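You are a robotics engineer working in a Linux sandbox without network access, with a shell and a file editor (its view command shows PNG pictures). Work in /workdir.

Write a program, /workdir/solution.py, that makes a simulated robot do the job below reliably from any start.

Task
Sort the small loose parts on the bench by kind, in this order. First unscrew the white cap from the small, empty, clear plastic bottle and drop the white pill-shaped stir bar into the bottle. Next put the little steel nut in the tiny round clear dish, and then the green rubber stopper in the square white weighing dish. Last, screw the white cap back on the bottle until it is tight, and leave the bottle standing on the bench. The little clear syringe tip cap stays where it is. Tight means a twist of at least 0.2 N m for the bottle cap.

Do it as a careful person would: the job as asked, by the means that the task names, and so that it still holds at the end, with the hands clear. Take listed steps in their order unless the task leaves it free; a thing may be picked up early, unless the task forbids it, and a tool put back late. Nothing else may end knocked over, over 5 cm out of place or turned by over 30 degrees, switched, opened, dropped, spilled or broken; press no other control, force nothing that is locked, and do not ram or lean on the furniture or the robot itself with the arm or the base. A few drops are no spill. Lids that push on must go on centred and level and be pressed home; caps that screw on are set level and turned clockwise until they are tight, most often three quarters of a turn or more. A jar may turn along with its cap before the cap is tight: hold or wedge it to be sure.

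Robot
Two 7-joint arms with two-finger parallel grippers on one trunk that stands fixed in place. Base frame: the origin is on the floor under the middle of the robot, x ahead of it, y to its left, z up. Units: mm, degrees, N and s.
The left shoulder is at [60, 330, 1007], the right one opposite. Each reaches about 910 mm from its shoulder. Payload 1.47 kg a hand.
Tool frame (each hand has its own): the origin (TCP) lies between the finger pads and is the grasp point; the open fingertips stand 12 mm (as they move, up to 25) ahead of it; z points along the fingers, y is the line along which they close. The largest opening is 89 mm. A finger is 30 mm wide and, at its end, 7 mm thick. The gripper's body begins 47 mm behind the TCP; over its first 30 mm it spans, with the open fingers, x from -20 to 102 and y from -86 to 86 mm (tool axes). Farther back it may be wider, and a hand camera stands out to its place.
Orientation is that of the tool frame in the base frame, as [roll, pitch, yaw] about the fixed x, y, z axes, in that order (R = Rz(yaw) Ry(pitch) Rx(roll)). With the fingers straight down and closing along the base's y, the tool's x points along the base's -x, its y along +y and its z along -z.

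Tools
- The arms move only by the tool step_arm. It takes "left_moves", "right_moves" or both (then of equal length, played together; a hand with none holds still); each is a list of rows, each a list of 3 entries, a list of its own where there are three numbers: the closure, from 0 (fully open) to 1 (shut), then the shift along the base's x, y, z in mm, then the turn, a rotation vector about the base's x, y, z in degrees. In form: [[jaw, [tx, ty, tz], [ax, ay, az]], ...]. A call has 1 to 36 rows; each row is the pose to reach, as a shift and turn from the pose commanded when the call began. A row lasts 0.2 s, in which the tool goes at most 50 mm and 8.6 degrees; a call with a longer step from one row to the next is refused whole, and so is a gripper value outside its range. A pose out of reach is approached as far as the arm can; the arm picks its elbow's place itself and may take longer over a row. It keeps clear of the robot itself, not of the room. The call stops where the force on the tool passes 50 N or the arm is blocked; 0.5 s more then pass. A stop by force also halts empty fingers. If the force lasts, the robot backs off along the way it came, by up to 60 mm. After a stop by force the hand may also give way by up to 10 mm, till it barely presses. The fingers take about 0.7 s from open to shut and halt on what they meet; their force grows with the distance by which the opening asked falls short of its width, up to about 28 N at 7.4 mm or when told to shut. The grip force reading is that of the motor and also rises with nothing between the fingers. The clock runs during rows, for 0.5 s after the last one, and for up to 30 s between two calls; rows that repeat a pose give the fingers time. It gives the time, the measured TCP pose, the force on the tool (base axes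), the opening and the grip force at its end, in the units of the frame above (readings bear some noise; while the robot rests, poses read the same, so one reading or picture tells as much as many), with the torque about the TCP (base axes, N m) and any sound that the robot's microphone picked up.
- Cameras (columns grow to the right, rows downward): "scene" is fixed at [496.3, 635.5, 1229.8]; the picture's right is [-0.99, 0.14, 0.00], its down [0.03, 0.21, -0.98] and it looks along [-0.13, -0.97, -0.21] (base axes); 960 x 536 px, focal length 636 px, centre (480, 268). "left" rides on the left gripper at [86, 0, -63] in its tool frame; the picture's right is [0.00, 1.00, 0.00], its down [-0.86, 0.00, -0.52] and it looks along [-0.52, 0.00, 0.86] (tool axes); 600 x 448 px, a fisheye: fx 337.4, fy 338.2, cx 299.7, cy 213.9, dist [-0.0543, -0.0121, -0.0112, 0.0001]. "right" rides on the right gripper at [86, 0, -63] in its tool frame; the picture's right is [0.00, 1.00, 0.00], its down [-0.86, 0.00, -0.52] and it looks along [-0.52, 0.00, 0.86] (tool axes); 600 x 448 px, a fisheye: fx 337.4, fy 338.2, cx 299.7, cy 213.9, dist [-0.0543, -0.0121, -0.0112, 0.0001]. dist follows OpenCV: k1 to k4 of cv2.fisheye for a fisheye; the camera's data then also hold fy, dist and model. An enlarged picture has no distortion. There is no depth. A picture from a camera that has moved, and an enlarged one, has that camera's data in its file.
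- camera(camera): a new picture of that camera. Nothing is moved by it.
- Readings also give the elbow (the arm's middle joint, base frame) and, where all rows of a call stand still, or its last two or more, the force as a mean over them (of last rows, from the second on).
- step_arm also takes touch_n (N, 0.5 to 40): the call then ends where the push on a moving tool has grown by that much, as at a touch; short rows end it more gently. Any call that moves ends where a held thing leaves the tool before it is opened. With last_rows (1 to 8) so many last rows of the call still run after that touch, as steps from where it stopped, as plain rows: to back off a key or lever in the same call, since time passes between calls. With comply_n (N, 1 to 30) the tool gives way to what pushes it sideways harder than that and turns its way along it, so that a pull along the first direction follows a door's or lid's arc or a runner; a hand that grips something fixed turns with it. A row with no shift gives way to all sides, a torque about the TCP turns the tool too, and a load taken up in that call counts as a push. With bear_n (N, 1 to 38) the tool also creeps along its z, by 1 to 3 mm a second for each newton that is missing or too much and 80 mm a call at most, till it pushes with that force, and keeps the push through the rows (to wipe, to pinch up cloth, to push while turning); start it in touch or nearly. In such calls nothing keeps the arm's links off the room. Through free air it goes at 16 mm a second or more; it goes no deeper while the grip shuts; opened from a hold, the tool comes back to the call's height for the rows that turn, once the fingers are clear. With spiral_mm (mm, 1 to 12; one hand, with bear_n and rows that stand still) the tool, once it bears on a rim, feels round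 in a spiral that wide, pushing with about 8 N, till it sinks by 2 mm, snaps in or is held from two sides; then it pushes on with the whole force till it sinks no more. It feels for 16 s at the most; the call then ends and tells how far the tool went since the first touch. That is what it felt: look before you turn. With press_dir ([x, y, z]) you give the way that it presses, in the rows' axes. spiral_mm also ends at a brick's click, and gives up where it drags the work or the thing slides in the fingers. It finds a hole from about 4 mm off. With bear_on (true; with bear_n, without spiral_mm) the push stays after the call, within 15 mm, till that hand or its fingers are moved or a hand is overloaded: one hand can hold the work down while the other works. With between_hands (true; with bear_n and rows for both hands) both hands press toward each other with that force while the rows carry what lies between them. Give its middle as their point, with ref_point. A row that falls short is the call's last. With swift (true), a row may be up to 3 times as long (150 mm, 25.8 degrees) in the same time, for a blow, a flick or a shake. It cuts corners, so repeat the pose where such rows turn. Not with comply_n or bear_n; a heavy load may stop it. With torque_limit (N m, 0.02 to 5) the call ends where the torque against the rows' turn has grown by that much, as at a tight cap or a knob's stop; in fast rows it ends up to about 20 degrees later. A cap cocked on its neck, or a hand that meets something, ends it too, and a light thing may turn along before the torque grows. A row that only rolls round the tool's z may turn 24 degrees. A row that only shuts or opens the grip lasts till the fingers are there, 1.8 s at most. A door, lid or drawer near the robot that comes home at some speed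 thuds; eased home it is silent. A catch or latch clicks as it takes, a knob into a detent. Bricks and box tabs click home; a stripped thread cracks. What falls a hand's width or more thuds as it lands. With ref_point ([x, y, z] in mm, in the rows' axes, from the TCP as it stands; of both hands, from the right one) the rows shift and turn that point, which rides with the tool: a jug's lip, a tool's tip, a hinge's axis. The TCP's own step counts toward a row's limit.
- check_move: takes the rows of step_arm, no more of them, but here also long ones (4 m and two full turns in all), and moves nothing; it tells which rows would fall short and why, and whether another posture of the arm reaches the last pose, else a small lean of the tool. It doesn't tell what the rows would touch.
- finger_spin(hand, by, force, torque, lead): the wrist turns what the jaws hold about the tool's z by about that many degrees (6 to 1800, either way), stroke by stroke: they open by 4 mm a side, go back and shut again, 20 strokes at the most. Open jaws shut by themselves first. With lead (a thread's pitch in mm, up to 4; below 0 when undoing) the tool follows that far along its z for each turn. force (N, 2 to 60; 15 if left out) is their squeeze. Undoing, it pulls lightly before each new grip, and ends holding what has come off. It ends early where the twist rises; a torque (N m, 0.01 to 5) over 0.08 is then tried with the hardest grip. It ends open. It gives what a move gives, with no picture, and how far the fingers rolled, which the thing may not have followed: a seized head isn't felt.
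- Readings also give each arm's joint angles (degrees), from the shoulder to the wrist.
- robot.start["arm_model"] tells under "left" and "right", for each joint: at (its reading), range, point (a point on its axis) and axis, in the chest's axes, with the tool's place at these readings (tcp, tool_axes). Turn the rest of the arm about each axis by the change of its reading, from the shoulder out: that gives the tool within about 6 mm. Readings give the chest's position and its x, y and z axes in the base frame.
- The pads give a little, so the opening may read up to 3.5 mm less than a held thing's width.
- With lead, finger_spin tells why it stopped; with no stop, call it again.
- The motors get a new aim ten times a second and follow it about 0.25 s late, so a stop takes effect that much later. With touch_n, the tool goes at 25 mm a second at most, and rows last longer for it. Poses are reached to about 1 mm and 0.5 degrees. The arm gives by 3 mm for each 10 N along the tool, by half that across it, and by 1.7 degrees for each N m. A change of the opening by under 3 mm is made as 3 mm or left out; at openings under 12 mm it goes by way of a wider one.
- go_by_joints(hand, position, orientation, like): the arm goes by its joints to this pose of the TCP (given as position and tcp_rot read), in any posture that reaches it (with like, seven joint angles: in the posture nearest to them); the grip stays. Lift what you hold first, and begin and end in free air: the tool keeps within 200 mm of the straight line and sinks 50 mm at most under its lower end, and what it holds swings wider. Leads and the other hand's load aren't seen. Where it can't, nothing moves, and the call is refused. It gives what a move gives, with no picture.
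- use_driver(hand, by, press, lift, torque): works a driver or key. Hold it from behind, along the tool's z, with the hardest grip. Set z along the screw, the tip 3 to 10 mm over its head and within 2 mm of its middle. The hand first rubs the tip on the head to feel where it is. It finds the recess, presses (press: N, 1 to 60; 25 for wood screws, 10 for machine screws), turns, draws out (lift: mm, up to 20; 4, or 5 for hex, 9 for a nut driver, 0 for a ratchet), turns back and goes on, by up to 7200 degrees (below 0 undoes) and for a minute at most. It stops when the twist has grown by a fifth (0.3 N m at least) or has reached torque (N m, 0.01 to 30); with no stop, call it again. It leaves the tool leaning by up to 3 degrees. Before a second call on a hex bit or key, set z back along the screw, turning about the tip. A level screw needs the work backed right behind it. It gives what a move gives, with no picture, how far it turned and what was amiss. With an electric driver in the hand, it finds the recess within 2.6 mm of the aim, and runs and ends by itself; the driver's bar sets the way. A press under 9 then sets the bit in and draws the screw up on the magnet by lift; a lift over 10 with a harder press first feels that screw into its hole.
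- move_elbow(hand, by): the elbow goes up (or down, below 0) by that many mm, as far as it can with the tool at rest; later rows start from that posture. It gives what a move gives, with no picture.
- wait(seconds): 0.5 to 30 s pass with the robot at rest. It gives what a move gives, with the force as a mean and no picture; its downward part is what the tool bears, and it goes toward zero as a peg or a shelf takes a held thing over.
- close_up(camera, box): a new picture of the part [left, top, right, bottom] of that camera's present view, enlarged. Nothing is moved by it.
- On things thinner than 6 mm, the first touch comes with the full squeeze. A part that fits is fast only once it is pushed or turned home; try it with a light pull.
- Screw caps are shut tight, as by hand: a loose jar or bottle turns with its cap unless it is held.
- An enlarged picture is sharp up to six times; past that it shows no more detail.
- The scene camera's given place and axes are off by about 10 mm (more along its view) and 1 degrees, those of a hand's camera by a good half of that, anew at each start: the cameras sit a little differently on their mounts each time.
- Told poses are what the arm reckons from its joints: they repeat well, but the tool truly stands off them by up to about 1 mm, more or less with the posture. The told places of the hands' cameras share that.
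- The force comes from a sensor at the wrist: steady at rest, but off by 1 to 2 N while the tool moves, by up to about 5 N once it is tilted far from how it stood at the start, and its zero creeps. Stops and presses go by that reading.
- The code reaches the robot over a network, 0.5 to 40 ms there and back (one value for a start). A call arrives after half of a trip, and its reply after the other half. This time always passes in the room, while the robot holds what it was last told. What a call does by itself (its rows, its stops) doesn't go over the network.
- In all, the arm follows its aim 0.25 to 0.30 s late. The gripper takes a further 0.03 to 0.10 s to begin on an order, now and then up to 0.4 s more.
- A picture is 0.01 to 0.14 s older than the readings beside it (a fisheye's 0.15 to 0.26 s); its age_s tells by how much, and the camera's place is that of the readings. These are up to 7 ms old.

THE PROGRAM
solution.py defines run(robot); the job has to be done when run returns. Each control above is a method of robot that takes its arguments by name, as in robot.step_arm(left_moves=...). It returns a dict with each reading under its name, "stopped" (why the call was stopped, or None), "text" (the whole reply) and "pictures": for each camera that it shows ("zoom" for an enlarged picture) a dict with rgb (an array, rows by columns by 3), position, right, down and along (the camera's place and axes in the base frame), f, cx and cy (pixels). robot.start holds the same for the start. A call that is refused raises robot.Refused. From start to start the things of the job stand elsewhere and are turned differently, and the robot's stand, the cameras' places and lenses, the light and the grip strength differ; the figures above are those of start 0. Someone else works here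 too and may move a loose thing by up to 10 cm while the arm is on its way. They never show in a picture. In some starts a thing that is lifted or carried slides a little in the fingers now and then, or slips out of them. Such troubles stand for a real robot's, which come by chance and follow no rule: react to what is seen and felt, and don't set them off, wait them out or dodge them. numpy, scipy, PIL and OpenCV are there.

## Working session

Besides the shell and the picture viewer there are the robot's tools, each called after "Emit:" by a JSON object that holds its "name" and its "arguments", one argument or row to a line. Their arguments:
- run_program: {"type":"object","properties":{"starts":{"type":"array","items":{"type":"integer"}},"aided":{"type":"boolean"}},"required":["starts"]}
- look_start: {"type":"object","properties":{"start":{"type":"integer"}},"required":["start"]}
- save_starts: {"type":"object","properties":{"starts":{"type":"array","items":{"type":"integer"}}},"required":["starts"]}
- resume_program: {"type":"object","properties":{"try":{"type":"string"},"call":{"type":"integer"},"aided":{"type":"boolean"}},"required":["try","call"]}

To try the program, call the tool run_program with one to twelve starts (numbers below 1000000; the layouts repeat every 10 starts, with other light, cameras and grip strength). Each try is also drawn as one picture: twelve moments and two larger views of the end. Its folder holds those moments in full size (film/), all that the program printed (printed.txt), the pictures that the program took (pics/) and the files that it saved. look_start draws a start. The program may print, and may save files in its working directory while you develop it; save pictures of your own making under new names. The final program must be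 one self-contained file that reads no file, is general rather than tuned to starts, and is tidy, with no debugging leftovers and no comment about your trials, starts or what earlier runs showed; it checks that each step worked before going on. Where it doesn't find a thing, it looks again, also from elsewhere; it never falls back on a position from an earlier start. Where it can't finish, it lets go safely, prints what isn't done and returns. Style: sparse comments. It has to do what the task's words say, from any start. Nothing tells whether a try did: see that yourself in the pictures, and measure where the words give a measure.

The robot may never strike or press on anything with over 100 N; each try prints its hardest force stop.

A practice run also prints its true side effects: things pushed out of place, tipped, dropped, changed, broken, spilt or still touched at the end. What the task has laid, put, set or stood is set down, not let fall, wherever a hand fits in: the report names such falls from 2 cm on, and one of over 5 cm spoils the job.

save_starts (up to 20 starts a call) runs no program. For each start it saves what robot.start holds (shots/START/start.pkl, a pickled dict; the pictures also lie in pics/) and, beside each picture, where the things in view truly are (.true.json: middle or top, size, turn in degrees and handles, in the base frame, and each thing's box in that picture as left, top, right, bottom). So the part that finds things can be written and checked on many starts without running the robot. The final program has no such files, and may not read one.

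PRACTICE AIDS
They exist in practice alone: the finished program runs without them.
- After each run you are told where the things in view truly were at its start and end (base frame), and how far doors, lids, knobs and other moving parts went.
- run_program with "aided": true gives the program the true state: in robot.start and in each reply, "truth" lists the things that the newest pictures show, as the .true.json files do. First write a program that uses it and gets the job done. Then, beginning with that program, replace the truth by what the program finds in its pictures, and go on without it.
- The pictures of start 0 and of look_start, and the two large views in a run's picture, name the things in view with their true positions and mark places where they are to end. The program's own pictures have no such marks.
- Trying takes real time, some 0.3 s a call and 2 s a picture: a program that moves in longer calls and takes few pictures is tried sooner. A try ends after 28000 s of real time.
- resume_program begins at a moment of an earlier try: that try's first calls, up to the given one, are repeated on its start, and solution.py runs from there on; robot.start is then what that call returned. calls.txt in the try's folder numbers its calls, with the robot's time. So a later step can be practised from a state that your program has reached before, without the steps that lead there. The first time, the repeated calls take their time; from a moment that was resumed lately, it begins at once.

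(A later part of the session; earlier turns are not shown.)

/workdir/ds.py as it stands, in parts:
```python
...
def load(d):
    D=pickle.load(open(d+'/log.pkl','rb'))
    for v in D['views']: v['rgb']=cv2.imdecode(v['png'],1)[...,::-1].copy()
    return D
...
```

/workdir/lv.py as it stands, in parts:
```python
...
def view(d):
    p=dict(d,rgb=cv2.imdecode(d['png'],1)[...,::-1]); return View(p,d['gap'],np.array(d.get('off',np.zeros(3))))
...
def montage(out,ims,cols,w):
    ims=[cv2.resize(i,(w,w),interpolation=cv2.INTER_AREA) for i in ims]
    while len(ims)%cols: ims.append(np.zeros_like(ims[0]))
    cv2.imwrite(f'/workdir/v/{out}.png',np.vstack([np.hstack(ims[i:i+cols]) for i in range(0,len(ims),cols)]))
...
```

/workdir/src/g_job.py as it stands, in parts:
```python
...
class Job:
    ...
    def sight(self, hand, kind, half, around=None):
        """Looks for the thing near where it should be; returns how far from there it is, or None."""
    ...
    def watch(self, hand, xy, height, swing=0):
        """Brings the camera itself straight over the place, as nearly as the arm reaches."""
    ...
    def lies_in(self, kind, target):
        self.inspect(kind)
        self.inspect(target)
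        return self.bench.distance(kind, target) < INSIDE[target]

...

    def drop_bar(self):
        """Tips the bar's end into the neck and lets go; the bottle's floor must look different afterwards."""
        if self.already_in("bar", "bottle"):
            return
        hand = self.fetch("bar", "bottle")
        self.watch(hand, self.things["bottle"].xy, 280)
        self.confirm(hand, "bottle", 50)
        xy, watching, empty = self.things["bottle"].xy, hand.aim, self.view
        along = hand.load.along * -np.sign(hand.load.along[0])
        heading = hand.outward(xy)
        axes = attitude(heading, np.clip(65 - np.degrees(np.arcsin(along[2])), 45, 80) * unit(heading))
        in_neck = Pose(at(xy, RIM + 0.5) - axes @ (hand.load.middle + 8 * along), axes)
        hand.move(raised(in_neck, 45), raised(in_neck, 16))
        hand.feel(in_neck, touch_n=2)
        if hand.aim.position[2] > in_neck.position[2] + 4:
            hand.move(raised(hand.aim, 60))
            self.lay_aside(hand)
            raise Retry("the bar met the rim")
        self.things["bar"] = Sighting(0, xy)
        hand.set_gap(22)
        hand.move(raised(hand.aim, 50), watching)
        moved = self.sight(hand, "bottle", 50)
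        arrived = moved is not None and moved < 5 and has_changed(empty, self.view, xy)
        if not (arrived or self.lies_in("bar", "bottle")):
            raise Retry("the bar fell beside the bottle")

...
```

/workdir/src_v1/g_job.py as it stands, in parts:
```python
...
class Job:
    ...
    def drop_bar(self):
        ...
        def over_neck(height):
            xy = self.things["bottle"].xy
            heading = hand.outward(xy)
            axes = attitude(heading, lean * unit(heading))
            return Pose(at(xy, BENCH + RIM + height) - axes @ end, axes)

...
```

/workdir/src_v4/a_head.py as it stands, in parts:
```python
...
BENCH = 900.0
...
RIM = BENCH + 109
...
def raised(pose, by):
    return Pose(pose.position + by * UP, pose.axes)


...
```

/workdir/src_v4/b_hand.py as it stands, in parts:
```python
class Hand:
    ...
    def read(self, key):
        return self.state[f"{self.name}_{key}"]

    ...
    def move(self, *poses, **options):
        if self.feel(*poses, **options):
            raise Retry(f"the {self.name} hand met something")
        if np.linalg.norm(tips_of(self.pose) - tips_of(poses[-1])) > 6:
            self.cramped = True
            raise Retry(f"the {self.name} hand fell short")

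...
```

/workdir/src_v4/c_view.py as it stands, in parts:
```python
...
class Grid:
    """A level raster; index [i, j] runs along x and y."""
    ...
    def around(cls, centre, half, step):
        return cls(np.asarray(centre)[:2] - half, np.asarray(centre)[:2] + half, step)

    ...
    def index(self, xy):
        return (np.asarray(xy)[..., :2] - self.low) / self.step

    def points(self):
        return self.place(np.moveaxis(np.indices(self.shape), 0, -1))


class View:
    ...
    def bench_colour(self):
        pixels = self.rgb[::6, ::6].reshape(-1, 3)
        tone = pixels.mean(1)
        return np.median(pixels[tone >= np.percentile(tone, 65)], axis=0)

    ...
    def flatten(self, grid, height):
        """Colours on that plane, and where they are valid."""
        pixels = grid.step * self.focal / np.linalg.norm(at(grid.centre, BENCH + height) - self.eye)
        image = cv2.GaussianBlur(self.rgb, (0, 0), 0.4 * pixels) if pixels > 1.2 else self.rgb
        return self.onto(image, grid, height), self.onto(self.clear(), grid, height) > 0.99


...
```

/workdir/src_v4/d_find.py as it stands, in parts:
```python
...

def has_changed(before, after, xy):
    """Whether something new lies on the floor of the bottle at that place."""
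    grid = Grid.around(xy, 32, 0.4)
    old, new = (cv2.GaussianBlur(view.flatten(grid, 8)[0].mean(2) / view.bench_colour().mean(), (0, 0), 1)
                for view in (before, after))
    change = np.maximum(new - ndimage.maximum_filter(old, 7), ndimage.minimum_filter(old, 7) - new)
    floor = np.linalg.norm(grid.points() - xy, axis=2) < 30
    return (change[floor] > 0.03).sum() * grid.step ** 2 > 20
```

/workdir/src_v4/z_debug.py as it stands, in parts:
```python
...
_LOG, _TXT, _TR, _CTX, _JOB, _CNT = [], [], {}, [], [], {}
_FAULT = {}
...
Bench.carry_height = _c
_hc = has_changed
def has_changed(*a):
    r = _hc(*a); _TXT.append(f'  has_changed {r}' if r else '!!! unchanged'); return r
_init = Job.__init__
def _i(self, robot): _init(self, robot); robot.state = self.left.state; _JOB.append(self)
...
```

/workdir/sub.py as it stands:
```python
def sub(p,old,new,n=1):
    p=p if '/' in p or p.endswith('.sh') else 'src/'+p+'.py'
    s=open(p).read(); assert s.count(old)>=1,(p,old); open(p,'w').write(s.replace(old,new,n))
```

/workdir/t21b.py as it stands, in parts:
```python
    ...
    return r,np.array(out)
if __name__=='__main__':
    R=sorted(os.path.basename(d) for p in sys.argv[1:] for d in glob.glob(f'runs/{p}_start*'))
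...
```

View /workdir/v/araw.png

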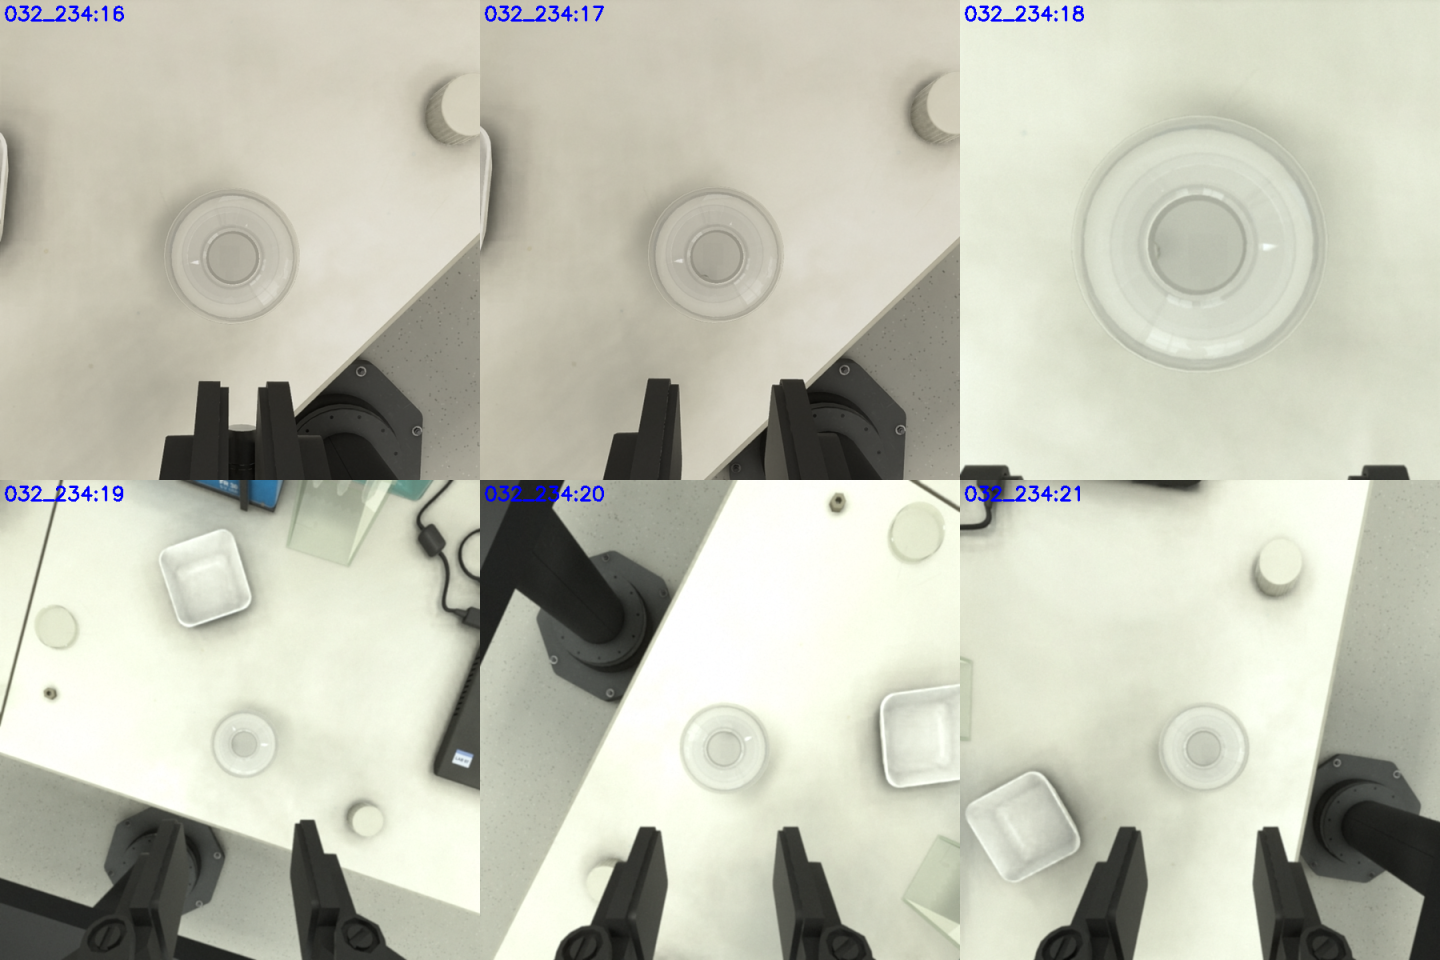

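```bash
cd /workdir && cat > t22.py <<'EOF'
import glob,os,sys; from lv import *
def pairs():
    for f in sorted(glob.glob('runs/0[1-3]*_start*/log.pkl')):
        r=f.split('/')[1]
        if r<'019': continue
        L=[d for d in pickle.load(open(f,'rb'))['views'] if d.get('name')=='bottle' and d.get('half')==50 and 'drop_bar' in d['ctx'] and d.get('res') is not None]
        for a,b in zip(L,L[1:]):
            if a['gap']<12 and b['gap']>18: yield r,a,b
if __name__=='__main__':
    P=list(pairs()); pickle.dump(P,open('v/pairs.pkl','wb')); ims=[]
    for r,a,b in P[-48:]:
        for d in (a,b):
            v=view(d); g=Grid.around(d['seen'][1],13,0.2); im=v.flatten(g,110)[0]/v.bench_colour()
            im=np.clip((im[...,::-1]-0.55)*500,0,255).astype(np.uint8).copy(); cv2.circle(im,(65,65),42,(0,0,255),1)
            if d is a: cv2.putText(im,r[:3]+r[9:],(2,12),0,0.45,(255,0,0),1)
            ims.append(im)
    print(len(P)); montage('a',ims,12,120)
EOF
python3 t22.py
```

```text
38
```

View /workdir/v/a.png

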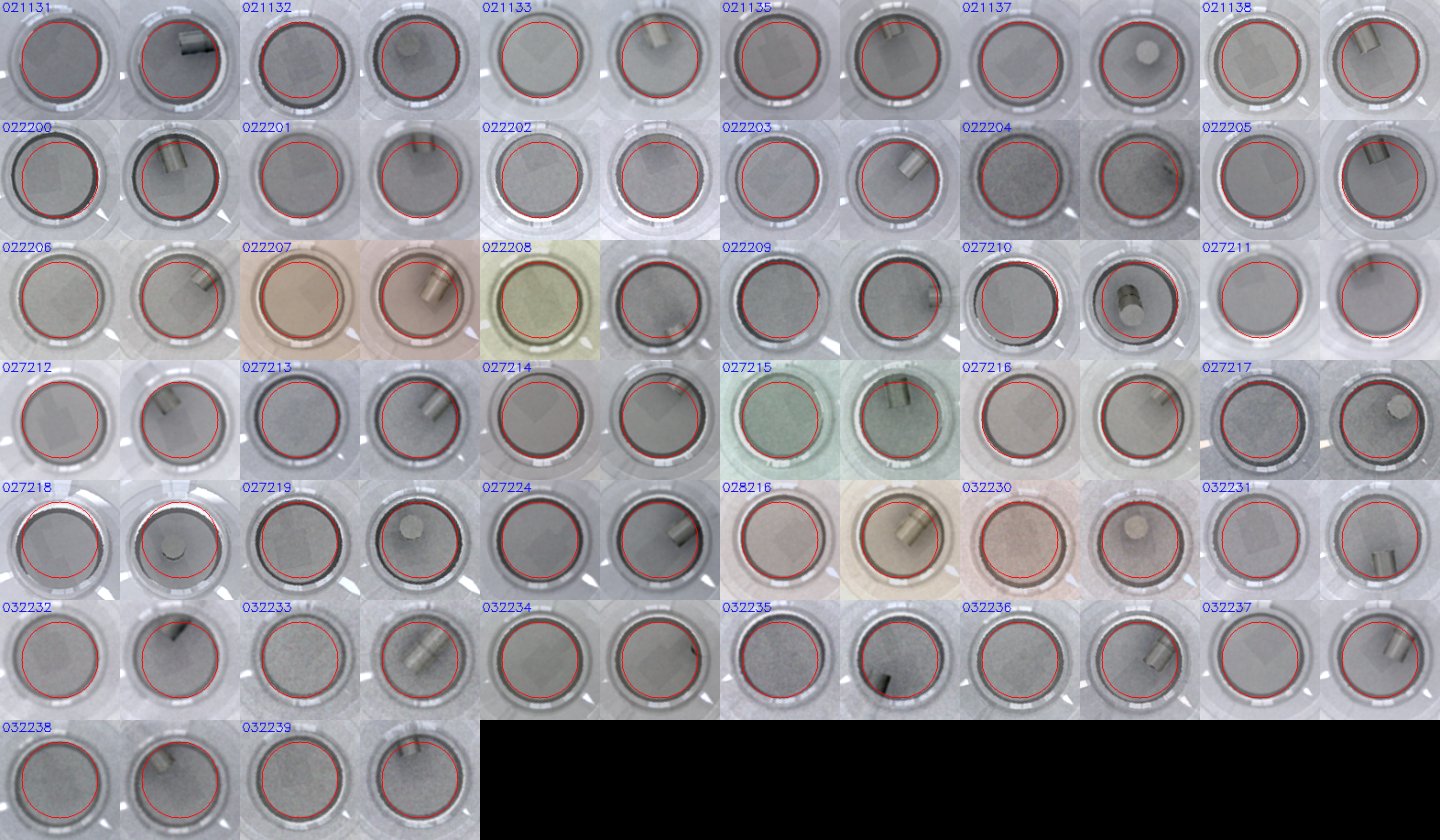

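```bash
cd /workdir && cat > t23.py <<'EOF'
from lv import *
P=pickle.load(open('v/pairs.pkl','rb'))
def unevenness(view, xy, rad=7):
    grid = Grid.around(xy, 10, 0.25)
    grey = cv2.GaussianBlur(view.flatten(grid, RIM - BENCH)[0].mean(2), (0, 0), 2)
    floor = grey[np.linalg.norm(grid.points() - xy, axis=2) < rad]
    return 1 - floor.min() / floor.max()
for rad in (6,6.5,7):
    A=np.array([[unevenness(view(d),d['seen'][1],rad) for d in (a,b)] for r,a,b in P])
    print(rad,'empty',np.sort(A[:,0])[[0,19,-4,-3,-2,-1]].round(3),'full',np.sort(A[:,1])[:9].round(3), 'diff',np.sort(A[:,1]-A[:,0])[:9].round(3))
EOF
python3 t23.py
```

```text
6 empty [0.018 0.033 0.045 0.046 0.049 0.063] full [0.069 0.074 0.077 0.077 0.078 0.082 0.083 0.086 0.09 ] diff [0.023 0.031 0.039 0.04  0.043 0.044 0.052 0.059 0.06 ]
6.5 empty [0.018 0.036 0.047 0.048 0.051 0.091] full [0.074 0.076 0.078 0.085 0.085 0.088 0.091 0.092 0.1  ] diff [-0.002  0.038  0.038  0.04   0.043  0.044  0.06   0.062  0.066]
7 empty [0.027 0.044 0.088 0.092 0.102 0.105] full [0.074 0.078 0.081 0.087 0.095 0.102 0.103 0.104 0.109] diff [-0.002  0.021  0.024  0.026  0.041  0.046  0.048  0.056  0.057]
```

```bash
cd /workdir && python3 - <<'EOF'
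from sub import sub
s=open('src/d_find.py').read()
i=s.index('def has_changed'); 
s=s[:i]+'''def unevenness(view, xy):
    """How far from plain the bottle's floor looks through its neck."""
    grid = Grid.around(xy, 10, 0.25)
    grey = cv2.GaussianBlur(view.flatten(grid, RIM - BENCH - 5)[0].mean(2), (0, 0), 2)
    floor = grey[np.linalg.norm(grid.points() - xy, axis=2) < 6]
    return 1 - floor.min() / floor.max()
'''
open('src/d_find.py','w').write(s)
sub('g_job','''    def drop_bar(self):
        """Tips the bar's end into the neck and lets go; the bottle's floor must look different afterwards."""
''','''    def shows_through_neck(self, hand, empty):
        """Whether the bottle's floor looks less plain than when it was empty, from above or a little aside."""
        for offset in ((0, 0), (16, 0), (0, 16), (-16, 0), (0, -16)):
            self.watch(hand, self.things["bottle"].xy + offset, 280)
            if self.sight(hand, "bottle", 50) is not None:
                if unevenness(self.view, self.things["bottle"].xy) > empty + 0.03:
                    return True
        return False

    def drop_bar(self):
        """Tips the bar's end into the neck and lets go."""
''')
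sub('g_job','''        xy, watching, empty = self.things["bottle"].xy, hand.aim, self.view
''','''        xy = self.things["bottle"].xy
        empty = unevenness(self.view, xy)
''')
sub('g_job','''        hand.move(raised(hand.aim, 50), watching)
        moved = self.sight(hand, "bottle", 50)
        arrived = moved is not None and moved < 5 and has_changed(empty, self.view, xy)
        if not (arrived or self.lies_in("bar", "bottle")):
''','''        hand.move(raised(hand.aim, 50))
        if not (self.shows_through_neck(hand, empty) or self.lies_in("bar", "bottle")):
''')
sub('z_debug','''_hc = has_changed
def has_changed(*a):
    r = _hc(*a); _TXT.append(f'  has_changed {r}' if r else '!!! unchanged'); return r
''','''_hc = unevenness
def unevenness(*a):
    r = _hc(*a); _TXT.append(f'  uneven {r:.3f}'); return r - (1 if _FAULT.get('peer') and 2 <= _CNT.setdefault('u', [0]).__iadd__([0]).__len__() - 1 <= 5 else 0)
''')
EOF
cat > t23.py <<'EOF'
from lv import *
P=pickle.load(open('v/pairs.pkl','rb'))
A=np.array([[unevenness(view(d),d['seen'][1]) for d in (a,b)] for r,a,b in P])
print('empty',np.sort(A[:,0])[[0,19,-4,-3,-2,-1]].round(3),'full',np.sort(A[:,1])[:9].round(3), 'diff',np.sort(A[:,1]-A[:,0])[:9].round(3))
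EOF
python3 t23.py; cat build.sh
```

```text
empty [0.018 0.032 0.041 0.045 0.045 0.048] full [0.069 0.074 0.075 0.075 0.078 0.084 0.085 0.087 0.092] diff [0.028 0.039 0.041 0.044 0.045 0.05  0.054 0.058 0.062]
#!/bin/bash
cd /workdir; cat src/{a_head,b_hand,c_view,d_find,e_map,f_plan,g_job}.py > solution.py
[ "$1" = dev ] && cat src/z_debug.py >> solution.py
[ -n "$2" ] && echo "_FAULT.update($2)" >> solution.py
python3 -c "exec(open('solution.py').read())"; wc -l solution.py
```

```bash
cd /workdir && sed -i 's/> empty + 0.03:/> empty + 0.025:/' src/g_job.py && ./build.sh dev "{'peer':1}"
```

```text
1458 solution.py
```

Emit:
{"name": "run_program", "arguments": {
  "starts": [231,234,218,101,202,233]
}}

```text
start 231: the program ran to its end; ended at 490 s after 296 calls; force stops 0; side effects: none; picture: runs/033_start231/film.png
truly, at the start (base frame, mm): plastic bottle middle [591.0, -176.0, 954.0], turned -67.0 degrees; magnetic stir bar middle [492.0, 177.0, 904.0], turned -110.0 degrees; steel nut middle [476.0, 334.0, 902.0], turned -66.0 degrees; small clear dish middle [489.0, -194.0, 903.0], turned 52.0 degrees; rubber stopper middle [477.0, -118.0, 918.0], turned 153.0 degrees; weighing dish middle [514.0, -293.0, 913.0], turned 99.0 degrees; tube cap middle [491.0, 260.0, 993.0], turned -110.0 degrees; sample tube middle [491.0, 260.0, 948.0], turned -110.0 degrees; syringe tip cap middle [540.0, 78.0, 908.0], turned -90.0 degrees; bottle cap middle [591.0, -176.0, 1002.0], turned -67.0 degrees; run key middle [664.0, 171.0, 945.0], slid to -0.0 (shut 0.0, open 2.0); glass beaker middle [558.0, 313.0, 945.0], turned -115.0 degrees; stop key middle [664.0, 195.0, 945.0], slid to -0.0 (shut 0.0, open 2.0); volume key middle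 [664.0, 219.0, 945.0], slid to -0.0 (shut 0.0, open 2.0); pump power switch middle [700.0, 58.0, 932.0], turned to 12.0 degrees (shut -12.0, open 12.0); rate key middle [664.0, 243.0, 945.0], slid to -0.0 (shut 0.0, open 2.0)
truly, at the end (base frame, mm): plastic bottle middle [593.0, -176.0, 954.0], turned -66.0 degrees; magnetic stir bar middle [573.0, -180.0, 913.0], turned 158.0 degrees; steel nut middle [488.0, -195.0, 906.0], turned 33.0 degrees; small clear dish middle [489.0, -194.0, 903.0], turned 52.0 degrees; rubber stopper middle [514.0, -292.0, 922.0], turned 153.0 degrees; weighing dish middle [514.0, -293.0, 913.0], turned 99.0 degrees; tube cap middle [491.0, 260.0, 993.0], turned -110.0 degrees; sample tube middle [491.0, 260.0, 948.0], turned -110.0 degrees; glass beaker middle [558.0, 313.0, 945.0], turned -115.0 degrees; tweezers arm middle [465.0, -630.0, 905.0], turned to -0.0 degrees (shut 0.0, open 3.0); tweezers middle [465.0, -638.0, 901.0], turned -93.0 degrees; rate key middle [664.0, 243.0, 945.0], slid to -0.0 (shut 0.0, open 2.0); measuring cup middle [692.0, 455.0, 919.0], turned -90.0 degrees; volume key middle [664.0, 219.0, 945.0], slid to -0.0 (shut 0.0, open 2.0); stop key middle [664.0, 195.0, 945.0], slid to -0.0 (shut 0.0, open 2.0); z key middle [648.0, -535.0, 918.0], slid to -0.0 (shut 0.0, open 1.0)
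truly, parts that move: run key slides from 0 (shut) to 2 (open) mm: -0 at the start, -0 to -0 on the way, -0 at the end; stop key slides from 0 (shut) to 2 (open) mm: -0 at the start, -0 to -0 on the way, -0 at the end; volume key slides from 0 (shut) to 2 (open) mm: -0 at the start, -0 to -0 on the way, -0 at the end; pump power switch turns from -12 (shut) to 12 (open) degrees: 12 at the start, 12 to 12 on the way, 12 at the end; rate key slides from 0 (shut) to 2 (open) mm: -0 at the start, -0 to -0 on the way, -0 at the end; tweezers arm turns from 0 (shut) to 3 (open) degrees: -0 at the start, -0 to -0 on the way, -0 at the end; z key slides from 0 (shut) to 1 (open) mm: -0 at the start, -0 to -0 on the way, -0 at the end; microtube lid turns from 0 (shut) to 130 (open) degrees: -0 at the start, -0 to -0 on the way, -0 at the end
Could not drop the stir bar into the bottle: the bar is nowhere to be seen.
Not done: drop the stir bar into the bottle.

start 234: the program ran to its end; ended at 328 s after 208 calls; force stops 0; side effects: none; picture: runs/033_start234/film.png
truly, at the start (base frame, mm): plastic bottle middle [548.0, -162.0, 954.0], turned -68.0 degrees; magnetic stir bar middle [722.0, 56.0, 904.0], turned -78.0 degrees; steel nut middle [532.0, 54.0, 902.0], turned 54.0 degrees; small clear dish middle [599.0, 64.0, 903.0], turned -92.0 degrees; rubber stopper middle [510.0, 128.0, 918.0], turned 144.0 degrees; weighing dish middle [686.0, -73.0, 913.0], turned 37.0 degrees; bottle cap middle [548.0, -162.0, 1002.0], turned -68.0 degrees
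truly, at the end (base frame, mm): plastic bottle middle [550.0, -159.0, 954.0], turned -64.0 degrees; magnetic stir bar middle [541.0, -149.0, 908.0], turned 131.0 degrees; steel nut middle [600.0, 63.0, 906.0], turned 49.0 degrees; small clear dish middle [599.0, 64.0, 903.0], turned -92.0 degrees; rubber stopper middle [684.0, -75.0, 922.0], turned -172.0 degrees; weighing dish middle [686.0, -73.0, 913.0], turned 37.0 degrees; tube cap middle [541.0, 360.0, 993.0], turned -110.0 degrees; sample tube middle [541.0, 360.0, 948.0], turned -110.0 degrees; glass beaker middle [608.0, 413.0, 945.0], turned -115.0 degrees; tweezers arm middle [515.0, -530.0, 905.0], turned to -0.0 degrees (shut 0.0, open 3.0); tweezers middle [515.0, -538.0, 901.0], turned -93.0 degrees; syringe tip cap middle [590.0, 178.0, 908.0], turned -90.0 degrees; rate key middle [714.0, 343.0, 945.0], slid to -0.0 (shut 0.0, open 2.0); volume key middle [714.0, 319.0, 945.0], slid to -0.0 (shut 0.0, open 2.0); stop key middle [714.0, 295.0, 945.0], slid to -0.0 (shut 0.0, open 2.0); run key middle [714.0, 271.0, 945.0], slid to -0.0 (shut 0.0, open 2.0)
truly, parts that move: tweezers arm turns from 0 (shut) to 3 (open) degrees: -0 at the start, -0 to -0 on the way, -0 at the end; rate key slides from 0 (shut) to 2 (open) mm: -0 at the start, -0 to -0 on the way, -0 at the end; volume key slides from 0 (shut) to 2 (open) mm: -0 at the start, -0 to -0 on the way, -0 at the end; stop key slides from 0 (shut) to 2 (open) mm: -0 at the start, -0 to -0 on the way, -0 at the end; run key slides from 0 (shut) to 2 (open) mm: -0 at the start, -0 to -0 on the way, -0 at the end; microtube lid turns from 0 (shut) to 130 (open) degrees: -0 at the start, -0 to -0 on the way, -0 at the end; microtube lid turns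 from 0 (shut) to 130 (open) degrees: -0 at the start, -0 to -0 on the way, -0 at the end; microtube lid turns from 0 (shut) to 130 (open) degrees: -0 at the start, -0 to -0 on the way, -0 at the end
All done.

start 218: the program ran to its end; ended at 333 s after 208 calls; force stops 0; side effects: none; picture: runs/033_start218/film.png
truly, at the start (base frame, mm): plastic bottle middle [494.0, -125.0, 954.0], turned -171.0 degrees; magnetic stir bar middle [489.0, 150.0, 904.0], turned -12.0 degrees; steel nut middle [615.0, 392.0, 902.0], turned -58.0 degrees; small clear dish middle [612.0, 7.0, 903.0], turned -160.0 degrees; rubber stopper middle [646.0, -52.0, 918.0], turned 114.0 degrees; weighing dish middle [510.0, -271.0, 913.0], turned 60.0 degrees; bottle cap middle [494.0, -125.0, 1002.0], turned -171.0 degrees; tube cap middle [541.0, 260.0, 993.0], turned -110.0 degrees; sample tube middle [541.0, 260.0, 948.0], turned -110.0 degrees; syringe tip cap middle [590.0, 78.0, 908.0], turned -90.0 degrees; glass beaker middle [608.0, 313.0, 945.0], turned -115.0 degrees
truly, at the end (base frame, mm): plastic bottle middle [494.0, -128.0, 954.0], turned -172.0 degrees; magnetic stir bar middle [481.0, -133.0, 908.0], turned -156.0 degrees; steel nut middle [613.0, 7.0, 906.0], turned -147.0 degrees; small clear dish middle [612.0, 7.0, 903.0], turned -160.0 degrees; rubber stopper middle [508.0, -272.0, 922.0], turned 94.0 degrees; weighing dish middle [510.0, -271.0, 913.0], turned 60.0 degrees; tube cap middle [541.0, 260.0, 993.0], turned -110.0 degrees; sample tube middle [541.0, 260.0, 948.0], turned -110.0 degrees; glass beaker middle [608.0, 313.0, 945.0], turned -115.0 degrees; tweezers arm middle [515.0, -630.0, 905.0], turned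 to -0.0 degrees (shut 0.0, open 3.0); tweezers middle [515.0, -638.0, 901.0], turned -93.0 degrees; rate key middle [714.0, 243.0, 945.0], slid to -0.0 (shut 0.0, open 2.0); volume key middle [714.0, 219.0, 945.0], slid to -0.0 (shut 0.0, open 2.0); measuring cup middle [742.0, 455.0, 919.0], turned -90.0 degrees; stop key middle [714.0, 195.0, 945.0], slid to -0.0 (shut 0.0, open 2.0); bottle cap middle [494.0, -128.0, 1002.0], turned -167.0 degrees
truly, parts that move: tweezers arm turns from 0 (shut) to 3 (open) degrees: -0 at the start, -0 to -0 on the way, -0 at the end; rate key slides from 0 (shut) to 2 (open) mm: -0 at the start, -0 to -0 on the way, -0 at the end; volume key slides from 0 (shut) to 2 (open) mm: -0 at the start, -0 to -0 on the way, -0 at the end; stop key slides from 0 (shut) to 2 (open) mm: -0 at the start, -0 to -0 on the way, -0 at the end; run key slides from 0 (shut) to 2 (open) mm: -0 at the start, -0 to -0 on the way, -0 at the end; microtube lid turns from 0 (shut) to 130 (open) degrees: -0 at the start, -0 to -0 on the way, -0 at the end; microtube lid turns from 0 (shut) to 130 (open) degrees: -0 at the start, -0 to -0 on the way, -0 at the end; microtube lid turns from 0 (shut) to 130 (open) degrees: -0 at the start, -0 to -0 on the way, -0 at the end
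All done.

start 101: the program ran to its end; ended at 406 s after 236 calls; force stops 0; side effects: none; picture: runs/033_start101/film.png
truly, at the start (base frame, mm): plastic bottle middle [591.0, -176.0, 954.0], turned -67.0 degrees; magnetic stir bar middle [492.0, 177.0, 904.0], turned -110.0 degrees; steel nut middle [476.0, 334.0, 902.0], turned -66.0 degrees; small clear dish middle [489.0, -194.0, 903.0], turned 52.0 degrees; rubber stopper middle [477.0, -118.0, 918.0], turned 153.0 degrees; weighing dish middle [514.0, -293.0, 913.0], turned 99.0 degrees; tube cap middle [491.0, 260.0, 993.0], turned -110.0 degrees; sample tube middle [491.0, 260.0, 948.0], turned -110.0 degrees; syringe tip cap middle [540.0, 78.0, 908.0], turned -90.0 degrees; bottle cap middle [591.0, -176.0, 1002.0], turned -67.0 degrees
truly, at the end (base frame, mm): plastic bottle middle [593.0, -175.0, 954.0], turned -67.0 degrees; magnetic stir bar middle [579.0, -175.0, 908.0], turned 16.0 degrees; steel nut middle [489.0, -192.0, 906.0], turned -44.0 degrees; small clear dish middle [489.0, -194.0, 903.0], turned 52.0 degrees; rubber stopper middle [515.0, -292.0, 922.0], turned 153.0 degrees; weighing dish middle [514.0, -293.0, 913.0], turned 99.0 degrees; tube cap middle [491.0, 260.0, 993.0], turned -110.0 degrees; sample tube middle [491.0, 260.0, 948.0], turned -110.0 degrees; glass beaker middle [558.0, 313.0, 945.0], turned -115.0 degrees; tweezers arm middle [465.0, -630.0, 905.0], turned to -0.0 degrees (shut 0.0, open 3.0); tweezers middle [465.0, -638.0, 901.0], turned -93.0 degrees; rate key middle [664.0, 243.0, 945.0], slid to -0.0 (shut 0.0, open 2.0); measuring cup middle [692.0, 455.0, 919.0], turned -90.0 degrees; volume key middle [664.0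, 219.0, 945.0], slid to -0.0 (shut 0.0, open 2.0); stop key middle [664.0, 195.0, 945.0], slid to -0.0 (shut 0.0, open 2.0); z key middle [648.0, -535.0, 918.0], slid to -0.0 (shut 0.0, open 1.0)
truly, parts that move: tweezers arm turns from 0 (shut) to 3 (open) degrees: -0 at the start, -0 to -0 on the way, -0 at the end; rate key slides from 0 (shut) to 2 (open) mm: -0 at the start, -0 to -0 on the way, -0 at the end; volume key slides from 0 (shut) to 2 (open) mm: -0 at the start, -0 to -0 on the way, -0 at the end; stop key slides from 0 (shut) to 2 (open) mm: -0 at the start, -0 to -0 on the way, -0 at the end; space key slides from 0 (shut) to 1 (open) mm: -0 at the start, -0 to -0 on the way, -0 at the end; microtube lid turns from 0 (shut) to 130 (open) degrees: -0 at the start, -0 to -0 on the way, -0 at the end; microtube lid turns from 0 (shut) to 130 (open) degrees: -0 at the start, -0 to -0 on the way, -0 at the end; microtube lid turns from 0 (shut) to 130 (open) degrees: -0 at the start, -0 to -0 on the way, -0 at the end
the nut slipped out; trying again
the cap does not sit on the neck; trying again
All done.

start 202: the program ran to its end; ended at 466 s after 290 calls; force stops 0; side effects: none; picture: runs/033_start202/film.png
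truly, at the start (base frame, mm): plastic bottle middle [604.0, -112.0, 954.0], turned -5.0 degrees; magnetic stir bar middle [439.0, 166.0, 904.0], turned 100.0 degrees; steel nut middle [418.0, 68.0, 902.0], turned -177.0 degrees; small clear dish middle [575.0, 42.0, 903.0], turned 86.0 degrees; rubber stopper middle [574.0, -21.0, 918.0], turned 108.0 degrees; weighing dish middle [581.0, -223.0, 913.0], turned 13.0 degrees; bottle cap middle [604.0, -112.0, 1002.0], turned -5.0 degrees; tube cap middle [491.0, 310.0, 993.0], turned -110.0 degrees; syringe tip cap middle [540.0, 128.0, 908.0], turned -90.0 degrees; sample tube middle [491.0, 310.0, 948.0], turned -110.0 degrees; microtube middle [712.0, -197.0, 989.0], turned -12.0 degrees; microtube middle [714.0, -218.0, 989.0], turned -5.0 degrees; microtube middle [715.0, -238.0, 989.0], turned 2.0 degrees; microtube middle [729.0, -196.0, 989.0], turned 9.0 degrees
truly, at the end (base frame, mm): plastic bottle middle [605.0, -112.0, 954.0], turned -5.0 degrees; magnetic stir bar middle [595.0, -119.0, 908.0], turned -158.0 degrees; steel nut middle [576.0, 41.0, 906.0], turned 175.0 degrees; small clear dish middle [575.0, 42.0, 903.0], turned 86.0 degrees; rubber stopper middle [582.0, -223.0, 922.0], turned 134.0 degrees; weighing dish middle [581.0, -223.0, 913.0], turned 13.0 degrees; tube cap middle [491.0, 310.0, 993.0], turned -110.0 degrees; sample tube middle [491.0, 310.0, 948.0], turned -110.0 degrees; glass beaker middle [558.0, 363.0, 945.0], turned -115.0 degrees; tweezers arm middle [465.0, -580.0, 905.0], turned to -0.0 degrees (shut 0.0, open 3.0); tweezers middle [465.0, -588.0, 901.0], turned -92.0 degrees; rate key middle [664.0, 293.0, 945.0], slid to -0.0 (shut 0.0, open 2.0); volume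 key middle [664.0, 269.0, 945.0], slid to -0.0 (shut 0.0, open 2.0); stop key middle [664.0, 245.0, 945.0], slid to -0.0 (shut 0.0, open 2.0); run key middle [664.0, 221.0, 945.0], slid to -0.0 (shut 0.0, open 2.0); syringe tip cap middle [540.0, 128.0, 908.0], turned -90.0 degrees
truly, parts that move: tweezers arm turns from 0 (shut) to 3 (open) degrees: -0 at the start, -0 to -0 on the way, -0 at the end; rate key slides from 0 (shut) to 2 (open) mm: -0 at the start, -0 to -0 on the way, -0 at the end; volume key slides from 0 (shut) to 2 (open) mm: -0 at the start, -0 to -0 on the way, -0 at the end; stop key slides from 0 (shut) to 2 (open) mm: -0 at the start, -0 to -0 on the way, -0 at the end; run key slides from 0 (shut) to 2 (open) mm: -0 at the start, -0 to -0 on the way, -0 at the end; microtube lid turns from 0 (shut) to 130 (open) degrees: -0 at the start, -0 to -0 on the way, -0 at the end; microtube lid turns from 0 (shut) to 130 (open) degrees: -0 at the start, -0 to -0 on the way, -0 at the end; microtube lid turns from 0 (shut) to 130 (open) degrees: -0 at the start, -0 to -0 on the way, -0 at the end
Could not drop the stir bar into the bottle: the bar is nowhere to be seen.
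Not done: drop the stir bar into the bottle.

start 233: the program ran to its end; ended at 342 s after 211 calls; force stops 0; side effects: none; picture: runs/033_start233/film.png
truly, at the start (base frame, mm): plastic bottle middle [480.0, -59.0, 954.0], turned 93.0 degrees; magnetic stir bar middle [534.0, 220.0, 904.0], turned 160.0 degrees; steel nut middle [536.0, 408.0, 902.0], turned 62.0 degrees; small clear dish middle [656.0, -34.0, 903.0], turned -123.0 degrees; rubber stopper middle [542.0, 12.0, 918.0], turned -29.0 degrees; weighing dish middle [568.0, -172.0, 913.0], turned 92.0 degrees; bottle cap middle [480.0, -59.0, 1002.0], turned 93.0 degrees; tube cap middle [541.0, 310.0, 993.0], turned -110.0 degrees
truly, at the end (base frame, mm): plastic bottle middle [481.0, -59.0, 954.0], turned 93.0 degrees; steel nut middle [655.0, -37.0, 906.0], turned -166.0 degrees; small clear dish middle [656.0, -34.0, 903.0], turned -123.0 degrees; rubber stopper middle [568.0, -171.0, 922.0], turned -29.0 degrees; weighing dish middle [568.0, -172.0, 913.0], turned 92.0 degrees; tube cap middle [541.0, 310.0, 993.0], turned -110.0 degrees; sample tube middle [541.0, 310.0, 948.0], turned -110.0 degrees; glass beaker middle [608.0, 363.0, 945.0], turned -115.0 degrees; tweezers arm middle [515.0, -580.0, 905.0], turned to -0.0 degrees (shut 0.0, open 3.0); tweezers middle [515.0, -588.0, 901.0], turned -93.0 degrees; rate key middle [714.0, 293.0, 945.0], slid to -0.0 (shut 0.0, open 2.0); volume key middle [714.0, 269.0, 945.0], slid to -0.0 (shut 0.0, open 2.0); stop key middle [714.0, 245.0, 945.0], slid to -0.0 (shut 0.0, open 2.0); syringe tip cap middle [590.0, 128.0, 908.0], turned -90.0 degrees; run key middle [714.0, 221.0, 945.0], slid to -0.0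 (shut 0.0, open 2.0); space key middle [681.0, -570.0, 918.0], slid to -0.0 (shut 0.0, open 1.0)
truly, parts that move: tweezers arm turns from 0 (shut) to 3 (open) degrees: -0 at the start, -0 to -0 on the way, -0 at the end; rate key slides from 0 (shut) to 2 (open) mm: -0 at the start, -0 to -0 on the way, -0 at the end; volume key slides from 0 (shut) to 2 (open) mm: -0 at the start, -0 to -0 on the way, -0 at the end; stop key slides from 0 (shut) to 2 (open) mm: -0 at the start, -0 to -0 on the way, -0 at the end; run key slides from 0 (shut) to 2 (open) mm: -0 at the start, -0 to -0 on the way, -0 at the end; microtube lid turns from 0 (shut) to 130 (open) degrees: -0 at the start, -0 to -0 on the way, -0 at the end; microtube lid turns from 0 (shut) to 130 (open) degrees: -0 at the start, -0 to -0 on the way, -0 at the end; microtube lid turns from 0 (shut) to 130 (open) degrees: -0 at the start, -0 to -0 on the way, -0 at the end
All done.
```

```bash
cd /workdir && for s in 231 234 218 101 202 233; do echo $s $(grep uneven runs/033_start$s/trace.txt | awk '{print $2}'); done; grep -n -B28 -A40 'does not sit' runs/033_start101/trace.txt | cut -c1-260
```

```text
231 0.030 0.048 0.192 0.030 0.019 0.025
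234 0.049 0.146 0.273 0.059 0.085 0.172
218 0.031 0.146 0.396 0.121 0.074 0.123
101 0.025 0.157 0.163 0.130 0.056 0.158
202 0.032 0.122 0.176 0.114 0.037 0.043
233 0.041 0.104 0.156 0.052 0.028 0.124
168-seat_cap()
169-hold_bottle()
170-    164 t272.1 st r [329.6, -499.5, 1180.3] az90 ln0 g33.8 F[-0.8, 0.0, -0.4] Tz-0.02   
171-    165 t273.7 st l [390.3, 274.4, 1154.8] az-60 ln0 g88.9 F[-0.1, 0.1, -0.1] Tz0.0   
172-    166 t277.7 go l [585.9, -171.9, 1144.0] az-29 ln80 g88.9 F[0.0, -0.2, 0.6] Tz0.03   
173-    167 t278.8 st l [587.1, -172.0, 1079.0] az-28 ln80 g88.9 F[0.0, -0.3, 0.2] Tz0.05   
174-  #36 sight(l,bottle) half 40 -> moved 1.7 score 0.35 [ 594.6 -176.9] upright turn 0
175-    170 t281.0 st l [588.3, -172.7, 1053.6] az-28 ln80 g88.9 F[0.1, -0.2, 0.5] Tz0.02   
176-    171 t285.5 st l [588.4, -173.1, 953.6] az-28 ln80 g88.9 F[0.0, 0.0, 0.4] Tz0.0 {'touch_n': 5}  
177-    172 t286.8 st l [588.4, -173.1, 954.0] az-28 ln80 g58.5 F[-0.1, 0.1, 0.5] Tz0.0   
178-pick(r,cap)
179-    173 t289.5 st r [623.3, -329.8, 1084.2] az80 ln0 g50.2 F[-0.9, -1.0, -0.2] Tz-0.01   
180-  #37 sight(r,cap) half 110 -> moved 2.1 score 0.64 [ 624.3 -328. ] upright turn 0
181-    176 t296.4 st r [623.7, -328.0, 980.6] az80 ln0 g50.2 F[-0.6, -0.1, 0.1] Tz0.0 {'touch_n': 8}  
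182-  #38 sight(r,cap) half 30 -> moved 0.6 score 0.59 [ 623.7 -327.8] upright turn 0
183-    179 t299.1 st r [623.6, -327.6, 966.1] az80 ln0 g50.2 F[-0.8, 0.0, -0.3] Tz0.0 {'touch_n': 8}  
184-    180 t301.0 st r [623.3, -326.9, 930.7] az80 ln0 g50.2 F[-0.7, -0.5, -0.2] Tz0.0 {'touch_n': 3}  
185-    181 t302.4 st r [623.3, -326.8, 930.6] az80 ln0 g32.3 F[-0.7, -0.6, -0.3] Tz0.0   
186-hold_bottle()
187-over_bottle()
188-  carry2 None
189-    182 t306.4 st r [594.4, -177.0, 1099.6] az2 ln0 g32.3 F[-0.7, -0.2, -0.4] Tz0.0   
190-  #39 sight(r,bottle) half 12 -> moved 2.8 score 0.33 [ 592.8 -174.7] upright turn 0
191-    185 t308.7 st r [592.6, -175.2, 1053.9] az1 ln0 g32.3 F[-0.6, -0.1, -0.8] Tz-0.01   
192-    186 t310.2 st r [592.6, -174.5, 1039.1] az2 ln0 g32.3 F[-0.9, -0.1, 0.0] Tz-0.02 {'touch_n': 3} stopped in row 1 (right hand): the force on the tool changed by as much as was asked; the commanded pose now lies on the row's lin 
193-    187 t312.7 st r [592.8, -174.0, 1038.8] az1 ln1 g32.3 F[-1.4, -1.1, 7.7] Tz-0.02 {'bear_n': 8}  
194-    188 t329.4 st r [590.6, -179.2, 1039.0] az2 ln0 g32.3 F[1.1, -1.3, 4.7] Tz-0.03 {'bear_n': 6, 'spiral_mm': 5}  ['the right tool went since the first touch: [-2.4, -5.2, 0.1]']
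195-    189 t330.2 st r [591.8, -175.9, 1038.9] az1 ln0 g32.3 F[-0.4, -2.9, 6.8] Tz-0.02   
196:!!! the cap does not sit on the neck
197-recover()
198-    190 t331.3 st r [591.1, -174.3, 1080.1] az2 ln0 g32.3 F[-0.8, -0.2, -0.7] Tz0.0   
199-screw_on()
200-seat_cap()
201-hold_bottle()
202-hold_bottle()
203-over_bottle()
204-  carry2 None
205-    191 t333.1 st r [593.2, -174.8, 1099.9] az2 ln0 g32.3 F[-0.8, -0.2, -0.5] Tz-0.01   
206-  #40 sight(r,bottle) half 12 -> moved 0.3 score 0.33 [ 593.  -174.9] upright turn 0
207-    194 t335.4 st r [593.2, -174.9, 1054.9] az2 ln0 g32.3 F[-0.8, -0.1, -0.3] Tz0.0   
208-    195 t336.9 st r [593.2, -174.5, 1039.4] az2 ln0 g32.3 F[-0.8, -0.1, 0.2] Tz0.0 {'touch_n': 3} stopped in row 1 (right hand): the force on the tool changed by as much as was asked; the commanded pose now lies on the row's lin 
209-    196 t339.4 st r [593.7, -174.3, 1038.8] az2 ln0 g32.3 F[-2.1, -0.2, 8.0] Tz-0.01 {'bear_n': 8}  
210-    197 t344.1 st r [595.4, -176.0, 1024.6] az2 ln1 g32.3 F[-0.5, 0.1, 0.0] Tz0.01 {'bear_n': 6, 'spiral_mm': 5} stopped in row 3 (right hand): it sank and bears again, or is held from two sides; the commanded pose is now the measured one ['the right tool 
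211-    198 t345.2 st r [595.4, -176.0, 1024.6] az2 ln1 g43.7 F[-0.3, 0.0, -0.5] Tz0.0   
212-    199 t346.2 st r [595.4, -175.9, 1024.4] az2 ln0 g43.7 F[-0.6, -0.3, -0.3] Tz-0.01   
213-    200 t347.8 st r [595.5, -175.9, 1024.6] az2 ln0 g32.3 F[-0.5, 0.0, -0.3] Tz-0.02   
214-    201 t348.9 st r [595.2, -177.1, 1023.9] az-58 ln0 g32.3 F[-2.7, -1.6, 3.6] Tz0.03 {'bear_n': 4, 'torque_limit': 0.15}  
215-    202 t350.5 st r [595.2, -177.0, 1023.9] az-59 ln1 g43.7 F[-0.6, -0.3, -0.4] Tz-0.01   
216-    203 t352.8 st r [595.9, -175.0, 1022.0] az2 ln0 g43.7 F[-0.2, -0.4, -0.4] Tz0.0   
217-    204 t354.0 st r [595.4, -175.3, 1022.1] az2 ln0 g32.7 F[0.7, -1.6, -0.3] Tz-0.01   
218-    205 t355.3 st r [595.7, -176.6, 1021.3] az-59 ln0 g32.7 F[-2.8, -3.8, 3.8] Tz0.04 {'bear_n': 4, 'torque_limit': 0.15}  
219-    206 t357.3 st r [595.8, -176.5, 1021.3] az-59 ln0 g44.1 F[-1.1, -0.4, -0.3] Tz0.0   
220-    207 t359.6 st r [595.8, -173.8, 1021.2] az2 ln0 g44.1 F[-0.8, -0.7, -0.3] Tz-0.01   
221-    208 t361.3 st r [595.4, -174.8, 1021.8] az2 ln0 g32.7 F[0.1, -2.6, -0.4] Tz0.02   
222-    209 t362.4 st r [595.3, -176.0, 1021.0] az-58 ln0 g32.7 F[-3.2, -3.8, 4.5] Tz0.03 {'bear_n': 4, 'torque_limit': 0.15}  
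223-    210 t364.4 st r [595.3, -176.4, 1021.0] az-58 ln0 g44.1 F[-0.6, -0.6, -0.4] Tz-0.01   
224-    211 t366.7 st r [595.2, -174.3, 1020.5] az2 ln0 g44.1 F[-0.6, -0.2, -0.5] Tz-0.01   
225-    212 t368.0 st r [595.5, -174.7, 1020.5] az2 ln0 g32.3 F[0.2, -2.8, 0.0] Tz0.01   
226-    213 t369.2 st r [595.2, -175.7, 1019.7] az-58 ln0 g32.3 F[-2.7, -4.7, 4.9] Tz0.03 {'bear_n': 4, 'torque_limit': 0.15}  
227-    214 t371.2 st r [594.9, -176.2, 1020.0] az-59 ln0 g43.7 F[-0.9, 0.0, -0.5] Tz0.01   
228-    215 t373.5 st r [595.4, -174.4, 1020.1] az2 ln0 g43.7 F[-0.7, 0.0, -0.3] Tz-0.01   
229-    216 t374.6 st r [595.5, -175.2, 1020.3] az2 ln0 g32.7 F[-0.5, -2.1, 0.1] Tz-0.01   
230-    217 t375.6 st r [595.7, -175.2, 1020.1] az-14 ln0 g32.7 F[-0.5, -1.2, -0.2] Tz-0.22 {'bear_n': 4, 'torque_limit': 0.15} stopped in row 3 (right hand): the torque grew by the amount asked; the commanded pose is now the measured one 
231-    218 t376.7 st r [595.7, -175.2, 1020.1] az-14 ln0 g44.1 F[-0.4, -0.2, -0.5] Tz-0.02   
232-    219 t377.7 st r [595.6, -175.6, 1022.4] az2 ln0 g44.1 F[-0.3, 0.0, -0.4] Tz-0.01   
233-    220 t378.8 st r [595.6, -175.2, 1022.7] az2 ln0 g32.3 F[-0.9, 1.0, 0.0] Tz0.0   
234-tighten()
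235-    221 t379.7 st r [595.8, -175.5, 1022.7] az0 ln0 g32.3 F[-0.4, 2.1, -0.4] Tz0.25   
236-    222 t380.7 st r [595.4, -175.8, 1022.7] az-2 ln0 g32.3 F[0.1, 1.9, -0.5] Tz0.27   
```

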